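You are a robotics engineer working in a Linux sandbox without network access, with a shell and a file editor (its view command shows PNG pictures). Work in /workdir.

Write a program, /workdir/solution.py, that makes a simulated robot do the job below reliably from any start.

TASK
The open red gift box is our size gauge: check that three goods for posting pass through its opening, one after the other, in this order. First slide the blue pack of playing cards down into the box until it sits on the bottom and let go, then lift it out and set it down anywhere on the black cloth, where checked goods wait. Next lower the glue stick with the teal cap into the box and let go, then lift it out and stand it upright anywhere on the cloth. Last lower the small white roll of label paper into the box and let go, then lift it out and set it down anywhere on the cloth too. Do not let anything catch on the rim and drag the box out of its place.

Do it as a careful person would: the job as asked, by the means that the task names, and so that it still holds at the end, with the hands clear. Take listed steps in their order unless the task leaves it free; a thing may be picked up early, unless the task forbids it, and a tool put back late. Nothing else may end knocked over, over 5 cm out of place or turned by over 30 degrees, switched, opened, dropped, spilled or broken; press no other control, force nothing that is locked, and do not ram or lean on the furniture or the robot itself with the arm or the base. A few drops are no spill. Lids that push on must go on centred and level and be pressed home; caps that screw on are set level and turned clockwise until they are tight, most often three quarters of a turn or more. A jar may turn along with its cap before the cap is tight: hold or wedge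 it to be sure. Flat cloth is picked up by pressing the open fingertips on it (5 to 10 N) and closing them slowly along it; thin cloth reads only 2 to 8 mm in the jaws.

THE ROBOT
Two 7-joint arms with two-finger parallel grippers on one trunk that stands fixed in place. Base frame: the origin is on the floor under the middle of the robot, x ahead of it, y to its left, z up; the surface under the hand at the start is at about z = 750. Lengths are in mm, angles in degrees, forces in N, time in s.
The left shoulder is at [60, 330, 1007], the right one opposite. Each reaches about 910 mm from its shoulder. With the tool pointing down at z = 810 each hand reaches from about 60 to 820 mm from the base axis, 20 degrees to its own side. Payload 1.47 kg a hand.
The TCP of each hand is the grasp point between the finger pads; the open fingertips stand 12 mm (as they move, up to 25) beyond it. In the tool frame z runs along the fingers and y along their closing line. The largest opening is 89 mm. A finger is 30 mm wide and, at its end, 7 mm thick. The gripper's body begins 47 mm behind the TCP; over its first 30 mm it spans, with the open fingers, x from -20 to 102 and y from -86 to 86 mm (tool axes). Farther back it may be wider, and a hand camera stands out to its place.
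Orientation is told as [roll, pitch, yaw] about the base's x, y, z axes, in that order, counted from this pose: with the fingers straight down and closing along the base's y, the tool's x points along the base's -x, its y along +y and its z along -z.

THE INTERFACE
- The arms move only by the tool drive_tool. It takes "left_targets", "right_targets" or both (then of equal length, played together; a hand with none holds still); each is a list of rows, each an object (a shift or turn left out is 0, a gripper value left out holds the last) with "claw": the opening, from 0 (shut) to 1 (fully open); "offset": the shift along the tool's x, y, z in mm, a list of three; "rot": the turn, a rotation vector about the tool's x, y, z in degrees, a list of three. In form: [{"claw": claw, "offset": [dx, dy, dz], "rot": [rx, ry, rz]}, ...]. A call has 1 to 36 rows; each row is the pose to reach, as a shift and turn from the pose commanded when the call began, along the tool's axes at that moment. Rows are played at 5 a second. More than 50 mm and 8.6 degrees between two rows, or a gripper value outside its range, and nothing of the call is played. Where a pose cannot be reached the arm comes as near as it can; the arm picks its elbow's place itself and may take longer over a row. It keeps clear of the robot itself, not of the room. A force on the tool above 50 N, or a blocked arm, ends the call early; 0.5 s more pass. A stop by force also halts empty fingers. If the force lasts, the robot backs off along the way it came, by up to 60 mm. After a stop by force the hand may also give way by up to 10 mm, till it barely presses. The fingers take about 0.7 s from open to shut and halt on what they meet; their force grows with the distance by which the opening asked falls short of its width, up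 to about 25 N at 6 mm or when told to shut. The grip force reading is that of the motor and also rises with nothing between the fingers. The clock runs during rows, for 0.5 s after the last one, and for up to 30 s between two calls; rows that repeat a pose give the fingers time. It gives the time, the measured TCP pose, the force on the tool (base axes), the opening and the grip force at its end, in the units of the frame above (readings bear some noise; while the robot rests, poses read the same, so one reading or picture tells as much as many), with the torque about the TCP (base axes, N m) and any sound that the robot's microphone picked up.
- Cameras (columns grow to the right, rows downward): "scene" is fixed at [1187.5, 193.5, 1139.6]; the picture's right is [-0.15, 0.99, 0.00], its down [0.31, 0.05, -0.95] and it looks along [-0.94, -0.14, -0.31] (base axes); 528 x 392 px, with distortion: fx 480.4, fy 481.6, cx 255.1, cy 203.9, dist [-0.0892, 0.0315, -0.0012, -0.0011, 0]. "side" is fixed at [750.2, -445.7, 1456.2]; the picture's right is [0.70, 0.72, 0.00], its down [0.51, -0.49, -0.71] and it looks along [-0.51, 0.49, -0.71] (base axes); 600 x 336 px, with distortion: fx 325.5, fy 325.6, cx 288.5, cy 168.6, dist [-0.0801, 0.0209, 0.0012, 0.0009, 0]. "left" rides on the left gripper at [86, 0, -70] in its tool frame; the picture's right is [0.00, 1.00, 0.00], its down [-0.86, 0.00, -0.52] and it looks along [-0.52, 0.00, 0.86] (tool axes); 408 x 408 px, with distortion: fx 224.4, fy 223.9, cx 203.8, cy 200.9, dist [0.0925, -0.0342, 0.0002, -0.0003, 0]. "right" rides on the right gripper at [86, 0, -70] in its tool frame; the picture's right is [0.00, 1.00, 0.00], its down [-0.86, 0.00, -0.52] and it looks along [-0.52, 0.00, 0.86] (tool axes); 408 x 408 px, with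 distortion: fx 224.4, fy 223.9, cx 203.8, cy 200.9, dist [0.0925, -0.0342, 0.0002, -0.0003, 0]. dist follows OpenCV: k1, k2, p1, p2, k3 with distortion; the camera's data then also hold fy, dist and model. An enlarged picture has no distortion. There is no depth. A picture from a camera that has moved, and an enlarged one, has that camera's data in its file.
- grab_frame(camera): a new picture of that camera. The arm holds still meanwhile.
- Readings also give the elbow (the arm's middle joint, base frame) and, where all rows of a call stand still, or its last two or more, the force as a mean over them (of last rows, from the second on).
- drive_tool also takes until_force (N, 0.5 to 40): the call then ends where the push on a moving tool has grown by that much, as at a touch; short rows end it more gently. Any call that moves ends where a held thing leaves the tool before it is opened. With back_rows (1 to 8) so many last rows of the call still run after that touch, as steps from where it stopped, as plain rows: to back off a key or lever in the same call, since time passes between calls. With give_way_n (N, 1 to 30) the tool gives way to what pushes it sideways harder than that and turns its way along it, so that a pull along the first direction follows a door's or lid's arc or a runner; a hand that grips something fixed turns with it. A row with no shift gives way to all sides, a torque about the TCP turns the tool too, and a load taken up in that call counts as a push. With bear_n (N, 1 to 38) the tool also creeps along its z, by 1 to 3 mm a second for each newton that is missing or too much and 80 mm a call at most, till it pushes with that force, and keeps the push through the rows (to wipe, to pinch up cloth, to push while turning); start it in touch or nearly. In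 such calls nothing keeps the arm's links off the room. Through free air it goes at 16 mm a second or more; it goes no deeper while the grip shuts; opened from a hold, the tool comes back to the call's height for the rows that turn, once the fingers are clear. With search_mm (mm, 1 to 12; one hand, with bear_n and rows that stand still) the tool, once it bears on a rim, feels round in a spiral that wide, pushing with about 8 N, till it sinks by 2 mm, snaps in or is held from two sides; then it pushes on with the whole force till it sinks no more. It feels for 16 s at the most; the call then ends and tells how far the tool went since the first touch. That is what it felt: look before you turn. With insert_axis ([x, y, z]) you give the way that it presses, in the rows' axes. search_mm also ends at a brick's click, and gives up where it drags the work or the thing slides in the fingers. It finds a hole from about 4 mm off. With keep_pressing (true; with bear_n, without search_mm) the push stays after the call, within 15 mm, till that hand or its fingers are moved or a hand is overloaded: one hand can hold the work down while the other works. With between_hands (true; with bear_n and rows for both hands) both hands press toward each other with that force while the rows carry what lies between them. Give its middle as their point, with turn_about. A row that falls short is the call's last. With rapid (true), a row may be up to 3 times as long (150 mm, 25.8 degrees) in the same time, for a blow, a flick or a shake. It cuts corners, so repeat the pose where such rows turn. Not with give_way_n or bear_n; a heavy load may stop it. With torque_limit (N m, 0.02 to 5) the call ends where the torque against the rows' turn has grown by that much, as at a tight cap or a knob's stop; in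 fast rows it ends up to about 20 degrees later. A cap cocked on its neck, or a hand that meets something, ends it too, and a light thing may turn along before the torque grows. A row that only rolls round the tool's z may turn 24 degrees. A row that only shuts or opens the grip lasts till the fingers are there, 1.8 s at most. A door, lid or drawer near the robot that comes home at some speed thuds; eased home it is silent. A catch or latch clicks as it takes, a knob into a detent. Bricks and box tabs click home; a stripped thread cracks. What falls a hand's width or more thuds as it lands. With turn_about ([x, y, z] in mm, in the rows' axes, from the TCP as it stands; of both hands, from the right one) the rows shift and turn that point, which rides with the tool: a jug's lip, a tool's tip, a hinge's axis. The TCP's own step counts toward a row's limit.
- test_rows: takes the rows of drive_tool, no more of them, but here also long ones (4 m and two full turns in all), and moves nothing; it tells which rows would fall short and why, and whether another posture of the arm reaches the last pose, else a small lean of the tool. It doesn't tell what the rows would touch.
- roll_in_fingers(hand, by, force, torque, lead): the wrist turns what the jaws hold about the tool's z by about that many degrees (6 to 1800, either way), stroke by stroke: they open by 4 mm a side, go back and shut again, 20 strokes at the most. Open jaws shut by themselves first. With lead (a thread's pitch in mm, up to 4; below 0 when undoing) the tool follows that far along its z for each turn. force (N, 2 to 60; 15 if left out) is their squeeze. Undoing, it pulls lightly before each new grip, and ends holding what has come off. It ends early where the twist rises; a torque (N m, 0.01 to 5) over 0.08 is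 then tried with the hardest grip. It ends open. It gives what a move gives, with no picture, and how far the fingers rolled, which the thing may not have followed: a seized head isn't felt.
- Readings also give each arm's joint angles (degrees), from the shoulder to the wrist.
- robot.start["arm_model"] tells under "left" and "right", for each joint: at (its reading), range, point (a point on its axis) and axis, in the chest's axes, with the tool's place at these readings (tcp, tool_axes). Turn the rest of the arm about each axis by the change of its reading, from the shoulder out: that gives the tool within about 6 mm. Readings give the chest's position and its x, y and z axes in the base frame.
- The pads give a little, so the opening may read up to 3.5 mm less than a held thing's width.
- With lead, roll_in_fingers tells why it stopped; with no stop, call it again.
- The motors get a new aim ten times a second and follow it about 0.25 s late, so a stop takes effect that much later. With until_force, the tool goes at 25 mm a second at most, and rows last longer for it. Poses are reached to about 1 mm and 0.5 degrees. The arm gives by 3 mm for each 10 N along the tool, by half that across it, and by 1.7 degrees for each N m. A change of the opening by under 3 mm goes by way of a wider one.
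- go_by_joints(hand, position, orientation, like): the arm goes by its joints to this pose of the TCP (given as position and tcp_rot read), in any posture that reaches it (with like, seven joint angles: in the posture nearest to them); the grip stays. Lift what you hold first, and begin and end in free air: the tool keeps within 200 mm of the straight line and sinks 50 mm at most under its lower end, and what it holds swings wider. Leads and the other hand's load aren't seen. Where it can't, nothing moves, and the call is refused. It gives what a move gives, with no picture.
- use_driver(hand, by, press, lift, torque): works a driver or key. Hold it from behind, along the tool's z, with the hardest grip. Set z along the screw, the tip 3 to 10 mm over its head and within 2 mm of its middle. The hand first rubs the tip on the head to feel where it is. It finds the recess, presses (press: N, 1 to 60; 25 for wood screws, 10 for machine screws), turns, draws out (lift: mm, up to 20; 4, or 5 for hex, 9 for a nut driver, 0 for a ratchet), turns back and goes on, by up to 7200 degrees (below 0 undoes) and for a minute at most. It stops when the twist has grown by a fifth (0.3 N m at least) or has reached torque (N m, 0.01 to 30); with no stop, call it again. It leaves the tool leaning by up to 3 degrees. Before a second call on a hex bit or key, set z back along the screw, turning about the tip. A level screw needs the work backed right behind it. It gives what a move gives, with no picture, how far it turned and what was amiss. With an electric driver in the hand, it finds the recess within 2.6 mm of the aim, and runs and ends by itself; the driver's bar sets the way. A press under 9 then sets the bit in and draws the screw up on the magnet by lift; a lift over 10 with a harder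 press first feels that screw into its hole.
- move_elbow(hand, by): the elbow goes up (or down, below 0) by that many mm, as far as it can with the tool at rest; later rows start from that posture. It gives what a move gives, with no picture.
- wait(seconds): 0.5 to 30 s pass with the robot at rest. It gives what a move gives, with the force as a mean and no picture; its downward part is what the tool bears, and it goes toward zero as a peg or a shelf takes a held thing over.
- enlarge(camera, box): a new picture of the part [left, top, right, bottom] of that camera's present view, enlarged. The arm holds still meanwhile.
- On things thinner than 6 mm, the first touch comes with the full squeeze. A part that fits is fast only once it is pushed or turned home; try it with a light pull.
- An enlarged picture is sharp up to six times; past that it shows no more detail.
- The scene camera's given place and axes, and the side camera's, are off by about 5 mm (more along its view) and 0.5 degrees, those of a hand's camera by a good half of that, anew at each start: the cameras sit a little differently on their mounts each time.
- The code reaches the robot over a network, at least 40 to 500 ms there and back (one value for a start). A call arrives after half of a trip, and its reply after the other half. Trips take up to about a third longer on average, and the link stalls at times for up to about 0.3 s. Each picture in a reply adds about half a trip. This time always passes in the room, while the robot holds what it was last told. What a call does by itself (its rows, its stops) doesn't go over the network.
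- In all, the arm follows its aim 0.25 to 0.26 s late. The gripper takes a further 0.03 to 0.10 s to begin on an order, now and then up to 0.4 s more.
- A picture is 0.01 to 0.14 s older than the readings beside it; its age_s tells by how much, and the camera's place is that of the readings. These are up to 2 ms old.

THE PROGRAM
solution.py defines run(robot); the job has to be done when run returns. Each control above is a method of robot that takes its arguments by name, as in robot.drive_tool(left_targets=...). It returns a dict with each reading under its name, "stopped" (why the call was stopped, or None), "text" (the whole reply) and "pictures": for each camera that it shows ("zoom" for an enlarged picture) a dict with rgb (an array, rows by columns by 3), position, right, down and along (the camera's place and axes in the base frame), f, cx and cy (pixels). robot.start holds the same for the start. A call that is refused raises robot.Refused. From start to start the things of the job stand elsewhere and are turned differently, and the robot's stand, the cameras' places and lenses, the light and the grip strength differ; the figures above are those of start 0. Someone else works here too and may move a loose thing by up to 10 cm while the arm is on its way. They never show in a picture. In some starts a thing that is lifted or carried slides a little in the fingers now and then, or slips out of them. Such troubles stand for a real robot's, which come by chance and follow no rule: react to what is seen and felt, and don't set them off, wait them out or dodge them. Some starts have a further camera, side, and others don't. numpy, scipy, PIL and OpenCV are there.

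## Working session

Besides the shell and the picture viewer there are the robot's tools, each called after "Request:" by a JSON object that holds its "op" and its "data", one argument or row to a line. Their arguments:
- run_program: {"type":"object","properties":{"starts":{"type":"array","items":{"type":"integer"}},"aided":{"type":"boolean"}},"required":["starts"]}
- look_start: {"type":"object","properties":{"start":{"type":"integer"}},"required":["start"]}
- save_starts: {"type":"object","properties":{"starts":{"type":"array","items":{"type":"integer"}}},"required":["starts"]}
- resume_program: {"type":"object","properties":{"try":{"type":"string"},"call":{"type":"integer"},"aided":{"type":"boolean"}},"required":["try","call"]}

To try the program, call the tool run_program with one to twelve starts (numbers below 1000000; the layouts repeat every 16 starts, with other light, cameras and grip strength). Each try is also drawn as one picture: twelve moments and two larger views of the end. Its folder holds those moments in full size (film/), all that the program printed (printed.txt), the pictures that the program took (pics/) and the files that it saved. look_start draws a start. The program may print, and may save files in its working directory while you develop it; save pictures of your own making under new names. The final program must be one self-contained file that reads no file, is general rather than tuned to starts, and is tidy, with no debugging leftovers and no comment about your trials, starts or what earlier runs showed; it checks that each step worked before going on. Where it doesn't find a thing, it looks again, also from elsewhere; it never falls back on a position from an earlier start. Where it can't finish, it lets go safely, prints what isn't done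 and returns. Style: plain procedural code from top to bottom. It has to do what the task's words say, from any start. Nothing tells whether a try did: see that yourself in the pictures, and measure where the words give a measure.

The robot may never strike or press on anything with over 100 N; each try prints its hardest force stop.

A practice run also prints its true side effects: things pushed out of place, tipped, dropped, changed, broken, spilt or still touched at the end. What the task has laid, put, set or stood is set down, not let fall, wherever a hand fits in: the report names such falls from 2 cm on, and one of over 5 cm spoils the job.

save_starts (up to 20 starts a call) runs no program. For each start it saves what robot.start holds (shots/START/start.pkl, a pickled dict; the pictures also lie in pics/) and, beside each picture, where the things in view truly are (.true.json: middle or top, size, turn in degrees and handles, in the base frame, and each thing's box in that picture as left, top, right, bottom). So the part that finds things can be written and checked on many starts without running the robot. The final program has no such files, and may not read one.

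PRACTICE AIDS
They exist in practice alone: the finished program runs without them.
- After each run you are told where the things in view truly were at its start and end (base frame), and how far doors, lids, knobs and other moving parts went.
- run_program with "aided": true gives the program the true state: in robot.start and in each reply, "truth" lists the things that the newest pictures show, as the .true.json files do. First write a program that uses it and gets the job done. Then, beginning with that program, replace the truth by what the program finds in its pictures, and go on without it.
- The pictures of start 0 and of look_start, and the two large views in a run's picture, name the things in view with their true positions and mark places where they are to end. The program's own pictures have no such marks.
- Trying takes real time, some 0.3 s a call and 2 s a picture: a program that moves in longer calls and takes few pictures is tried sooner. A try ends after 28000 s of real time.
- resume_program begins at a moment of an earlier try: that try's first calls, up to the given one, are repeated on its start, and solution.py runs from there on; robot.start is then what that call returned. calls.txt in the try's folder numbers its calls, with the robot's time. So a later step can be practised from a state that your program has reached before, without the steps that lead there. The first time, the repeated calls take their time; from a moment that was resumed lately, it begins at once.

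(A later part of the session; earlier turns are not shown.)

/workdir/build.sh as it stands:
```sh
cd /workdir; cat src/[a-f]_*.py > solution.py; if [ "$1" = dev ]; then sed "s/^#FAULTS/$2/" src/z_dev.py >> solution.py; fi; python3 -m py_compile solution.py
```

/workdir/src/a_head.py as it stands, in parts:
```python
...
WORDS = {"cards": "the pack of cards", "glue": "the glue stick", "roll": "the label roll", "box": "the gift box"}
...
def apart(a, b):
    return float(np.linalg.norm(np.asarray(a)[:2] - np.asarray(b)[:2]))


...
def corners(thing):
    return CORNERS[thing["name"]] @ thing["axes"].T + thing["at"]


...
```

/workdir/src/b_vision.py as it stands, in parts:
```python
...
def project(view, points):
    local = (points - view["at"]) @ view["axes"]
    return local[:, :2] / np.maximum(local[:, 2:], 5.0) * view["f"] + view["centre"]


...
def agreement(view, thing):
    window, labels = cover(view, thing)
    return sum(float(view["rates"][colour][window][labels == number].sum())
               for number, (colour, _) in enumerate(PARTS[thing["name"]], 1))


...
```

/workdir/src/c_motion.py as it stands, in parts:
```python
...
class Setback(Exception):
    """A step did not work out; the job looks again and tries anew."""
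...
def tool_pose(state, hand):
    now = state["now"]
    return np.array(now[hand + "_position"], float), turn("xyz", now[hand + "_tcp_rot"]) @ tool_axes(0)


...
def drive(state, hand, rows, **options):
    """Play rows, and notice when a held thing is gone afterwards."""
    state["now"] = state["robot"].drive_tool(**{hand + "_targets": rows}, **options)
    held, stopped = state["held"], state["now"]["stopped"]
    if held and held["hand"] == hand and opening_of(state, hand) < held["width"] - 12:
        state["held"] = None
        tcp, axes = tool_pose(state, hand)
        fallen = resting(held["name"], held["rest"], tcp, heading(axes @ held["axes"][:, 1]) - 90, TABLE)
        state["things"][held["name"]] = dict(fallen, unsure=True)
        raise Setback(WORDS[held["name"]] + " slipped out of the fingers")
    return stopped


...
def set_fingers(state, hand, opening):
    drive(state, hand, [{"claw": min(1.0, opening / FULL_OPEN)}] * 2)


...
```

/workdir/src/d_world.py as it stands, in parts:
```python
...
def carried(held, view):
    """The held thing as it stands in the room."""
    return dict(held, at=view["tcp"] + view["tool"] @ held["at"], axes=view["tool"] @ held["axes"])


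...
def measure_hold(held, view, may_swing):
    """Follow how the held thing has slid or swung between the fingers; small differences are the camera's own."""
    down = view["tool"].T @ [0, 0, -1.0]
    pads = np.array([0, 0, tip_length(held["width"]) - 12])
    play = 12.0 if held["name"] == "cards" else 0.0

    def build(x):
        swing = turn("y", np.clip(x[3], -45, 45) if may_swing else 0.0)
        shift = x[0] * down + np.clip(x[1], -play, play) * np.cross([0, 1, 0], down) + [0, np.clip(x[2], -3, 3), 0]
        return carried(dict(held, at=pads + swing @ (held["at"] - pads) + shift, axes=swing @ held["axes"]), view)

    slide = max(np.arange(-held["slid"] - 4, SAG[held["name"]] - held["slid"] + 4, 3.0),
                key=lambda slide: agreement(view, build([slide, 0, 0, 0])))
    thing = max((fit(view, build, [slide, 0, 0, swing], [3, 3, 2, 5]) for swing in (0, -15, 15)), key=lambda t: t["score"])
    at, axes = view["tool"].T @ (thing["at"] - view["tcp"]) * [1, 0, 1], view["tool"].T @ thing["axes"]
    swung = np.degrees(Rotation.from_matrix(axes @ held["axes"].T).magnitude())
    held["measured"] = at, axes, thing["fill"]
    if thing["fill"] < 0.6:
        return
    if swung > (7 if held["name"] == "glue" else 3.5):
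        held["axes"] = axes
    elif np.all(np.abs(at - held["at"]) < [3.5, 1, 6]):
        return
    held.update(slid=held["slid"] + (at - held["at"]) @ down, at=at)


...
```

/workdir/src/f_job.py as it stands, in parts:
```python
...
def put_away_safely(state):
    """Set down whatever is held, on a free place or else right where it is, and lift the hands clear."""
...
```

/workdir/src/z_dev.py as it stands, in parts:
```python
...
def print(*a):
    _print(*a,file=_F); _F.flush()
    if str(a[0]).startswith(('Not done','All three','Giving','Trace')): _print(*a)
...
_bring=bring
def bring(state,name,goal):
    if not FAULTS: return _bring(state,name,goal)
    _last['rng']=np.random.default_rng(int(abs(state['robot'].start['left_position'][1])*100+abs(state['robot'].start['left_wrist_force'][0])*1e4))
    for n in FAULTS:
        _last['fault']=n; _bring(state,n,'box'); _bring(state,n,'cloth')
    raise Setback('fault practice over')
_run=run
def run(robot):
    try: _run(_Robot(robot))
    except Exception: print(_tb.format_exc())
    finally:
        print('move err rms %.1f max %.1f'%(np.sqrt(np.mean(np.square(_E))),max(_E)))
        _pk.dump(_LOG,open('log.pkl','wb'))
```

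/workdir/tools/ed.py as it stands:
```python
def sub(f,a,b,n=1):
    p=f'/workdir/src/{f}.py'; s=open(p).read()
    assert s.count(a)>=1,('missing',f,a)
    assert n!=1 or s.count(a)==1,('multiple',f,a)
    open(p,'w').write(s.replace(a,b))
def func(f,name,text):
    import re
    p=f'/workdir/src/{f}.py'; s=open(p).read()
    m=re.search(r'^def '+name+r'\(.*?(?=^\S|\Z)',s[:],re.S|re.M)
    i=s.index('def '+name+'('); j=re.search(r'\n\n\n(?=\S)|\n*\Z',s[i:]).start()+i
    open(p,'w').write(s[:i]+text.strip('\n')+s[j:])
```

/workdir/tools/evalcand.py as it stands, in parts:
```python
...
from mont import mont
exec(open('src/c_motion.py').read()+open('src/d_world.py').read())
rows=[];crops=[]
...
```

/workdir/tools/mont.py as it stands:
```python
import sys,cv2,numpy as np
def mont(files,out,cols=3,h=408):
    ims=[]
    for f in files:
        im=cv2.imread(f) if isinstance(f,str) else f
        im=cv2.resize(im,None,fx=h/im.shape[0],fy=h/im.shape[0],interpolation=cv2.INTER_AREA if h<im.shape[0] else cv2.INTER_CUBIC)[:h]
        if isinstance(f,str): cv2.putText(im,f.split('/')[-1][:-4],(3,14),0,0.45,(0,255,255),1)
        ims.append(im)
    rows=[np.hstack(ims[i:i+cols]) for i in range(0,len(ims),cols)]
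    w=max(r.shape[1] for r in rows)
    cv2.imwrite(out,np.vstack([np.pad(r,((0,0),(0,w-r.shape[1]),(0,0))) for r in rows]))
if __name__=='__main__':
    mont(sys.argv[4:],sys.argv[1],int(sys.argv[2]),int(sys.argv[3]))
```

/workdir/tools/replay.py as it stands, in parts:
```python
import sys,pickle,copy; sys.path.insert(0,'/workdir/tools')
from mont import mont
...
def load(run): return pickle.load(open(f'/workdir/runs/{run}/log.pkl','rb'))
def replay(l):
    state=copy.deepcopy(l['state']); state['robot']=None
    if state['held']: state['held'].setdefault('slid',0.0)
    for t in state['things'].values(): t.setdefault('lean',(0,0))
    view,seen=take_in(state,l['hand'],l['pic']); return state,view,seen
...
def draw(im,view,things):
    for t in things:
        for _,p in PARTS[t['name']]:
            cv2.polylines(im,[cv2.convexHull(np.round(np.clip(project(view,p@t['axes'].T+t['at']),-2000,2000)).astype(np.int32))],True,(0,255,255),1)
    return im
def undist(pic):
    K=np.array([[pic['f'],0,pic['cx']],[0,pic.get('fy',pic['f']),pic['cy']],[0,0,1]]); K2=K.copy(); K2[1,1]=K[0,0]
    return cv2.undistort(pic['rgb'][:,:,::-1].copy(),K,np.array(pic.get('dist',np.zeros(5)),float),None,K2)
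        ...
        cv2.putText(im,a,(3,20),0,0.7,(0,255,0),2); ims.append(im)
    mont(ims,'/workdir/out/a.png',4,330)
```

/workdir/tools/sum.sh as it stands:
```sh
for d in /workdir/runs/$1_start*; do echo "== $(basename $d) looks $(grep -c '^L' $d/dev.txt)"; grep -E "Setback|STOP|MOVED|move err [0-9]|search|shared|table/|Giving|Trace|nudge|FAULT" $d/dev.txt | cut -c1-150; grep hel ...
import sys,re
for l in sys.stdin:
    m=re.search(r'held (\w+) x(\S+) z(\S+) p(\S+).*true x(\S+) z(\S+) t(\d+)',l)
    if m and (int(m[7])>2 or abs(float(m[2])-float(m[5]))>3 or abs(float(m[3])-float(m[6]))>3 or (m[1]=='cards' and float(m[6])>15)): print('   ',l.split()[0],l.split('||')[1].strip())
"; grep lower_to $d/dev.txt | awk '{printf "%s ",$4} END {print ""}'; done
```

```bash
cd /workdir; grep -A12 "#132 STOP" -B16 runs/008_start0/dev.txt | cut -c1-150 | sed 's/| cards[^|]*//; s/| roll[^|]*//' | head -22; echo; grep -B9 -A4 "#238 STOP" runs/008_start3/dev.txt | cut -c1-150| sed 's/| cards[^|]*//; s/| roll[^|]*//'; cat > tools/inbox.py <<'E'
import sys; sys.path.insert(0,'/workdir/tools')
from replay import *
name=sys.argv[1]; ims=[]
for run in sys.argv[2:]:
  L=load(run); last=None
  for i,l in enumerate(L):
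    t=l['truth'].get(name); b=l['state']['things'].get('box')
    if not t or not b or l['state']['held'] or apart(t['centre'],b['at'])>125: continue
    if apart(t['centre'],b['at'])<6 and t['tilt']<3: continue
    if name=='glue' and t['tilt']<5: continue
    tcp=tool_pose(l['state'],l['hand'])[0]
    if tcp[2]>950 or (last and apart(last['centre'],t['centre'])<3): continue
    last=t
    state,view,seen=replay(l); c=state['things'][name]
    print(len(ims),run,i,'true',t['centre'],t['yaw'],t['tilt'],'| est',name in seen and (c['rest'],np.round(c['at']-t['centre']).tolist(),round(c['yaw']),np.round(c['lean']).tolist(),round(c['fill'],2)))
    px=project(view,np.vstack([corners(b),corners(c)])); lo=np.maximum((px.min(0)-8).astype(int),0); hi=(px.max(0)+8).astype(int)
    im=undist(l['pic']); im=cv2.addWeighted(im,.6,draw(im.copy(),view,[c] if name in seen else []),.4,0)
    im=cv2.resize(im[lo[1]:hi[1],lo[0]:hi[0]],(280,280),interpolation=cv2.INTER_CUBIC); cv2.putText(im,str(len(ims)),(3,20),0,0.7,(0,255,0),2); ims.append(im)
mont(ims,'/workdir/out/a.png',5,280)
E
python3 tools/inbox.py glue 008_start{0,2,3}
```

```text
L27 #86 159s l [446, 110, 899] w48 | box 0,-1 -0° | glue/lying -3,3 -79°
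L28 #92 170s l [338, -106, 874] w25 | box -0,0 1° || held glue x24.6 z-1.3 p-21.9 [fit x24.6 z-1.3 p-21.9 f0.96] (true x24.5 z-3.5 t66)
L29 #95 175s l [338, -108, 891] w25 | box 0,-2 0° || held glue x20.8 z-7.3 p5.4 [fit x20.8 z-7.3 p5.4 f0.99] (true x24.5 z-4.0 t88)
L30 #98 179s l [339, -111, 902] w25 | box -0,-1 0° || held glue x20.8 z-7.3 p5.4 [fit x19.0 z-2.1 p2.0 f0.63] (true x24.9 z-3.2 t61)
   lower_to_touch left -> 2.5
L31 #105 193s l [330, -79, 901] w45 | box 0,-2 1° | glue/lying 0,-3 90°
   plan glue box -> left shared/upright yaw107 tilt-25 open49 v14.5
L32 #107 196s l [323, -77, 900] w48 | box 0,-2 1° | glue/lying 0,-2 89°
   plan glue box -> left shared/upright yaw106 tilt-25 open49 v14.5
L33 #109 198s l [339, -129, 899] w48 | glue/lying 1,-3 90°
L34 #116 212s l [340, -116, 914] w25 || held glue x-1.2 z22.0 p65.0 [fit x-1.0 z21.8 p65.3 f0.95] (true x-3.5 z22.4 t0)
   lower_to_touch left -> 2.6
L35 #123 226s l [330, -83, 900] w45 | box -0,-2 1° | glue -1,0
   plan glue box -> left box/upright yaw105 tilt0 open49 v14.5
L36 #125 229s l [329, -81, 900] w49 | box -0,-2 1° | glue -1,1
L37 #127 231s l [345, -134, 900] w49 | glue -0,1
   #132 STOP 241.9 stopped in row 9 (left hand): the held thing left the tool; the commanded pose is now the 
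   #132 heard thud
Setback: the glue stick slipped out of the fingers
   #133 move err 4.1 [ 379.   86. 1010.] [54.8, -15.4, -15.1, 125.2, -4.2, 69.6, 3.9]
L38 #134 244s l [376, 83, 1010] w0 | box 1,-1 0° | glue -1,-2 
   MOVED glue [345.0, -135.0, 798.0] -> [383.0, -78.0, 798.0] 28.0 0

L57 #213 454s l [503, -70, 901] w48 | box -0,1 1° | glue/lying -0,0 90°
L58 #221 473s l [521, -114, 914] w25 || held glue x-1.4 z22.2 p65.0 [fit x0.5 z21.3 p64.8 f0.95] (true x-0.9 z23.1 t1)
   lower_to_touch left -> -0.2
L59 #229 492s l [521, -80, 899] w45 | box -0,1 1° | glue -1,4
   plan glue box -> left box/upright yaw90 tilt0 open49 v14.5
L60 #231 495s l [519, -78, 900] w48 | box -0,0 1° | glue -1,4
L61 #233 498s l [520, -131, 900] w48 | box -1,0 0° | glue -0,4
   #237 heard thud
Setback: the glue stick slipped out of the fingers
   #238 STOP 509.9 stopped in row 1 (left hand): the held thing left the tool; the commanded pose is now the 
Setback: the arm was stopped on its way: stopped in row 1 (left hand): the held thing left the tool; the commanded pose is now the measured one
L62 #240 513s l [470, -82, 1009] w0 | box -2,1 -0° | glue/lying -3,8 -89°
   MOVED glue [520.0, -136.0, 798.0] -> [503.0, -58.0, 763.0] -169.0 90
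   search glue -> None 
0 008_start0 25 true [465.0, 95.0, 784.0] 44.0 67 | est ('lying', [-1.0, -4.0, -18.0], 323, [0.0, 0.0], np.float32(1.0))
1 008_start2 10 true [425.0, 52.0, 767.0] 2.0 90 | est ('lying', [-1.0, -1.0, -1.0], 273, [0.0, 0.0], np.float32(0.87))
2 008_start3 25 true [368.0, 140.0, 763.0] 8.0 90 | est ('lying', [-4.0, 14.0, -1.0], 98, [0.0, 0.0], np.float32(0.76))
3 008_start3 76 true [380.0, 32.0, 767.0] 27.0 90 | est ('lying', [1.0, 2.0, -1.0], 119, [0.0, 0.0], np.float32(0.83))
```

View /workdir/out/a.png

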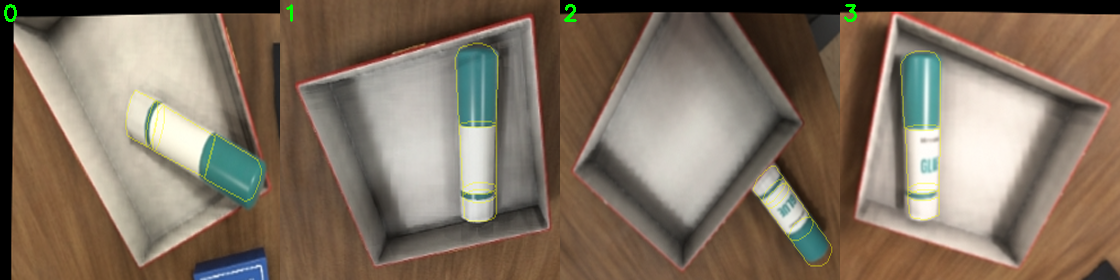

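```bash
cd /workdir; python3 - <<'E'
import sys; sys.path.insert(0,'/workdir/tools')
from ed import *
sub('d_world','''    if thing["fill"] < 0.6:
        return''','''    if thing["fill"] < 0.6 or thing["score"] < 1.05 * agreement(view, carried(held, view)):
        return''')
sub('c_motion','''        raise Setback(WORDS[held["name"]] + " slipped out''','''        set_fingers(state, hand, held["width"] + 6)
        raise Setback(WORDS[held["name"]] + " slipped out''')
s=open('/workdir/src/z_dev.py').read()
s=s.replace("""        _last['fault']=n; _bring(state,n,'box'); _bring(state,n,'cloth')
    raise Setback('fault practice over')
""","""        if n in _last.get('dead',()): continue
        try: _last['fault']=n; _bring(state,n,'box'); _bring(state,n,'cloth')
        except Setback as e: print('Giving up on',n); _last['dead']=_last.get('dead',())+(n,)
    put_away_safely(state); raise _Over()
class _Over(Exception): pass
""").replace("    except Exception: print(_tb","    except _Over: pass\n    except Exception: print(_tb")
open('/workdir/src/z_dev.py','w').write(s)
E
sh build.sh dev "FAULTS=['roll','cards']*3; FAULT_R=(15,70)"
```

```text
(no output)
```

Request:
{"op": "run_program", "data": {
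  "starts": [1,6,8],
  "aided": true
}}

```text
start 1: the program ran to its end; ended at 1589 s after 895 calls; force stops 0; side effects: card deck was dropped, not set down; pack of cards was let fall 8 cm into its place; picture: runs/009_start1/film.png
truly, at the start (base frame, mm): pack of cards middle [382.0, -39.0, 759.0], turned 54.0 degrees; gift box top [308.0, 127.0, 754.0], turned -155.0 degrees; work cloth middle [667.0, -139.0, 751.0]; glue stick middle [296.0, -52.0, 798.0], turned -104.0 degrees; gift box middle [308.0, 127.0, 771.0], turned -155.0 degrees; thermal label roll middle [357.0, 442.0, 766.0], turned 122.0 degrees
truly, at the end (base frame, mm): pack of cards middle [249.0, 116.0, 801.0], turned 37.0 degrees; gift box top [308.0, 127.0, 754.0], turned -155.0 degrees; work cloth middle [667.0, -139.0, 751.0]; glue stick middle [296.0, -52.0, 798.0], turned -104.0 degrees; gift box middle [308.0, 127.0, 771.0], turned -155.0 degrees; thermal label roll middle [444.0, 0.0, 766.0], turned -56.0 degrees; pebble sticker pack middle [727.0, 153.0, 783.0], turned -135.0 degrees; rosy sticker pack middle [738.0, 139.0, 789.0], turned -135.0 degrees; pen case lid middle [761.0, -46.0, 772.0], turned to -0.0 degrees (shut 0.0, open 115.0); checked sticker pack middle [706.0, 190.0, 777.0], turned -135.0 degrees; landscape sticker pack middle [742.0, 146.0, 788.0], turned -135.0 degrees; pen case middle [761.0, -46.0, 757.0], turned -90.0 degrees; star sticker book middle [714.0, 189.0, 775.0], turned -135.0 degrees; toadstool sticker book middle [726.0, 177.0, 776.0], turned -135.0 degrees; posy sticker pack middle [718.0, 196.0, 778.0], turned -135.0 degrees; bear sticker book middle [739.0, 164.0, 777.0], turned -135.0 degrees
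truly, parts that move: pen case lid turns from 0 (shut) to 115 (open) degrees: -0 at the start, -0 to -0 on the way, -0 at the end; resin lamp switch slides from 0 (shut) to 12 (open) mm: 0 at the start, 0 to 0 on the way, 0 at the end
Giving up on cards
Giving up on roll

start 6: the program ran to its end; ended at 651 s after 353 calls; force stops 0; side effects: none; picture: runs/009_start6/film.png
truly, at the start (base frame, mm): pack of cards middle [411.0, -112.0, 759.0], turned 115.0 degrees; gift box top [463.0, 74.0, 754.0], turned 171.0 degrees; work cloth middle [717.0, -189.0, 751.0]; glue stick middle [394.0, -229.0, 798.0], turned 79.0 degrees; gift box middle [463.0, 74.0, 771.0], turned 171.0 degrees; thermal label roll middle [353.0, 410.0, 766.0], turned -95.0 degrees
truly, at the end (base frame, mm): pack of cards middle [391.0, 271.0, 759.0], turned 125.0 degrees; gift box top [463.0, 74.0, 754.0], turned 171.0 degrees; work cloth middle [717.0, -189.0, 751.0]; glue stick middle [394.0, -229.0, 798.0], turned 79.0 degrees; gift box middle [463.0, 74.0, 771.0], turned 171.0 degrees; thermal label roll middle [488.0, 52.0, 770.0], turned -180.0 degrees; checked sticker pack middle [756.0, 140.0, 777.0], turned -135.0 degrees; pond sticker pack middle [761.0, 170.0, 769.0], turned -135.0 degrees; lilac sticker pack middle [761.0, 168.0, 769.0], turned -135.0 degrees; night sticker pack middle [764.0, 165.0, 771.0], turned -135.0 degrees; rosebud sticker pack middle [765.0, 153.0, 777.0], turned -135.0 degrees; tulip sticker pack middle [766.0, 158.0, 776.0], turned -135.0 degrees; star sticker book middle [764.0, 139.0, 775.0], turned -135.0 degrees; posy sticker pack middle [768.0, 146.0, 778.0], turned -135.0 degrees
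truly, parts that move: pen case lid turns from 0 (shut) to 115 (open) degrees: -0 at the start, -0 to -0 on the way, -0 at the end
Giving up on roll
Giving up on cards

start 8: the program ran to its end; ended at 579 s after 327 calls; force stops 0; side effects: label roll was dropped, not set down; thermal label roll was let fall 10 cm into its place; picture: runs/009_start8/film.png
truly, at the start (base frame, mm): pack of cards middle [457.0, -300.0, 759.0], turned -59.0 degrees; gift box top [491.0, 147.0, 754.0], turned 93.0 degrees; work cloth middle [667.0, -189.0, 751.0]; glue stick middle [301.0, -91.0, 798.0], turned 11.0 degrees; gift box middle [491.0, 147.0, 771.0], turned 93.0 degrees; thermal label roll middle [380.0, 159.0, 766.0], turned -32.0 degrees
truly, at the end (base frame, mm): pack of cards middle [511.0, 205.0, 801.0], turned -81.0 degrees; gift box top [491.0, 147.0, 754.0], turned 93.0 degrees; work cloth middle [667.0, -189.0, 751.0]; glue stick middle [301.0, -91.0, 798.0], turned 11.0 degrees; gift box middle [491.0, 147.0, 771.0], turned 93.0 degrees; thermal label roll middle [465.0, 117.0, 780.0], turned 78.0 degrees; checked sticker pack middle [706.0, 140.0, 777.0], turned -135.0 degrees; rosebud sticker pack middle [715.0, 153.0, 777.0], turned -135.0 degrees; star sticker book middle [714.0, 139.0, 775.0], turned -135.0 degrees; pond sticker pack middle [711.0, 170.0, 769.0], turned -135.0 degrees; lilac sticker pack middle [711.0, 168.0, 769.0], turned -135.0 degrees; night sticker pack middle [714.0, 165.0, 771.0], turned -135.0 degrees; tulip sticker pack middle [716.0, 158.0, 776.0], turned -135.0 degrees; posy sticker pack middle [718.0, 146.0, 778.0], turned -135.0 degrees; sprig sticker pack middle [720.0, 153.0,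 776.0], turned -135.0 degrees; toadstool sticker book middle [726.0, 127.0, 776.0], turned -135.0 degrees
truly, parts that move: pen case lid turns from 0 (shut) to 115 (open) degrees: -0 at the start, -0 to -0 on the way, -0 at the end; resin lamp switch slides from 0 (shut) to 12 (open) mm: 0 at the start, 0 to 0 on the way, 0 at the end; resin lamp drawer slides from 0 (shut) to 105 (open) mm: 0 at the start, 0 to 0 on the way, 0 at the end
Giving up on cards
Giving up on roll
```

```bash
cd /workdir; sh tools/sum.sh 009 | grep -v "search\|slipped" | cut -c1-120 | uniq -c | head -70; python3 tools/inbox.py roll 009_start{1,6,8}; cp out/a.png out/b.png; python3 tools/inbox.py cards 009_start{1,6,8}; python3 -c "
import sys; sys.path.insert(0,'tools')
import cv2,numpy as np
a,b=cv2.imread('out/a.png'),cv2.imread('out/b.png'); w=max(a.shape[1],b.shape[1]); p=lambda r:np.pad(r,((0,0),(0,w-r.shape[1]),(0,0)))
cv2.imwrite('out/a.png',np.vstack([p(b),p(a)]))"
```

```text
      1 == 009_start1 looks 342
      1    FAULT drop roll [ 10. -16.   0.]
      1    FAULT drop cards [-58.  -9.   0.]
      1 Giving up on cards
     16 Setback: the label roll could not be lowered into its place
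      1 Giving up on roll
      1 0.2 -0.8 -1.0 0.3 0.1 0.3 0.3 0.2 0.2 0.1 -0.4 -0.1 0.0 -0.1 -0.1 -0.1 -0.2 0.0 
      1 == 009_start6 looks 95
      1    FAULT drop roll [ 24. -21.   0.]
     14 Setback: no hand can take the label roll
      1 Giving up on roll
      1    plan cards box -> left shared/flat yaw207 tilt0 open89 v14.2
      1    plan cards box -> left shared/flat yaw205 tilt0 open89 v14.5
      1    plan cards box -> left shared/flat yaw244 tilt0 open89 v13.6
      1    #93 move err 3.9 [389. 268. 793.] [60.5, -6.2, -51.5, 155.9, -10.0, 28.5, 82.1]
      1    plan cards box -> left shared/flat yaw244 tilt0 open89 v14.5
      1    plan cards box -> left shared/flat yaw245 tilt0 open89 v14.5
      1    plan cards box -> left shared/flat yaw245 tilt0 open89 v13.7
      1    plan cards box -> left shared/flat yaw245 tilt0 open89 v14.5
      1    plan cards box -> left shared/flat yaw215 tilt0 open89 v14.5
      1    plan cards box -> left shared/flat yaw214 tilt0 open89 v14.5
      1    plan cards box -> left shared/flat yaw215 tilt0 open89 v14.5
      1    plan cards box -> left shared/flat yaw214 tilt0 open89 v14.5
      1    plan cards box -> left shared/flat yaw215 tilt0 open89 v14.5
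      1    plan cards box -> left shared/flat yaw214 tilt0 open89 v14.5
      1    plan cards box -> left shared/flat yaw215 tilt0 open89 v14.5
      1    plan cards box -> left shared/flat yaw214 tilt0 open89 v14.5
      1    plan cards box -> left shared/flat yaw215 tilt0 open89 v14.5
      1    plan cards box -> left shared/flat yaw214 tilt0 open89 v14.5
      1 Giving up on cards
      1 -0.1 0.7 0.2 0.7 0.5 0.2 0.7 0.7 0.1 0.9 -0.1 0.0 0.4 -0.1 0.2 -0.1 
      1 == 009_start8 looks 135
      1    FAULT drop roll [-3. 16.  0.]
      1    FAULT drop cards [20. 58.  0.]
      1    #210 move err 1.1 [459. 192. 900.] [-84.1, -85.9, 69.7, 126.2, 74.7, 103.7, -25.3]
      1 Giving up on cards
      1    FAULT drop roll [-12. -62.   0.]
     10 Setback: no hand can take the label roll
      1 Giving up on roll
      1 0.2 -0.7 
0 009_start1 12 true [315.0, 110.0, 770.0] -69.0 2 | est ('lying', [-1.0, 2.0, -0.0], 111, [0.0, 0.0], np.float32(0.9))
1 009_start6 17 true [488.0, 52.0, 770.0] -180.0 0 | est ('lying', [-0.0, -0.0, -0.0], 0, [0.0, 0.0], np.float32(0.97))
2 009_start8 3 true [380.0, 159.0, 766.0] -32.0 0 | est False
3 009_start8 10 true [488.0, 163.0, 770.0] -24.0 1 | est ('lying', [-0.0, 1.0, -0.0], 156, [0.0, 0.0], np.float32(0.87))
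4 009_start8 115 true [465.0, 117.0, 780.0] 78.0 90 | est False
0 009_start1 27 true [249.0, 116.0, 801.0] 37.0 0 | est False
1 009_start8 32 true [511.0, 205.0, 801.0] -81.0 0 | est False
```

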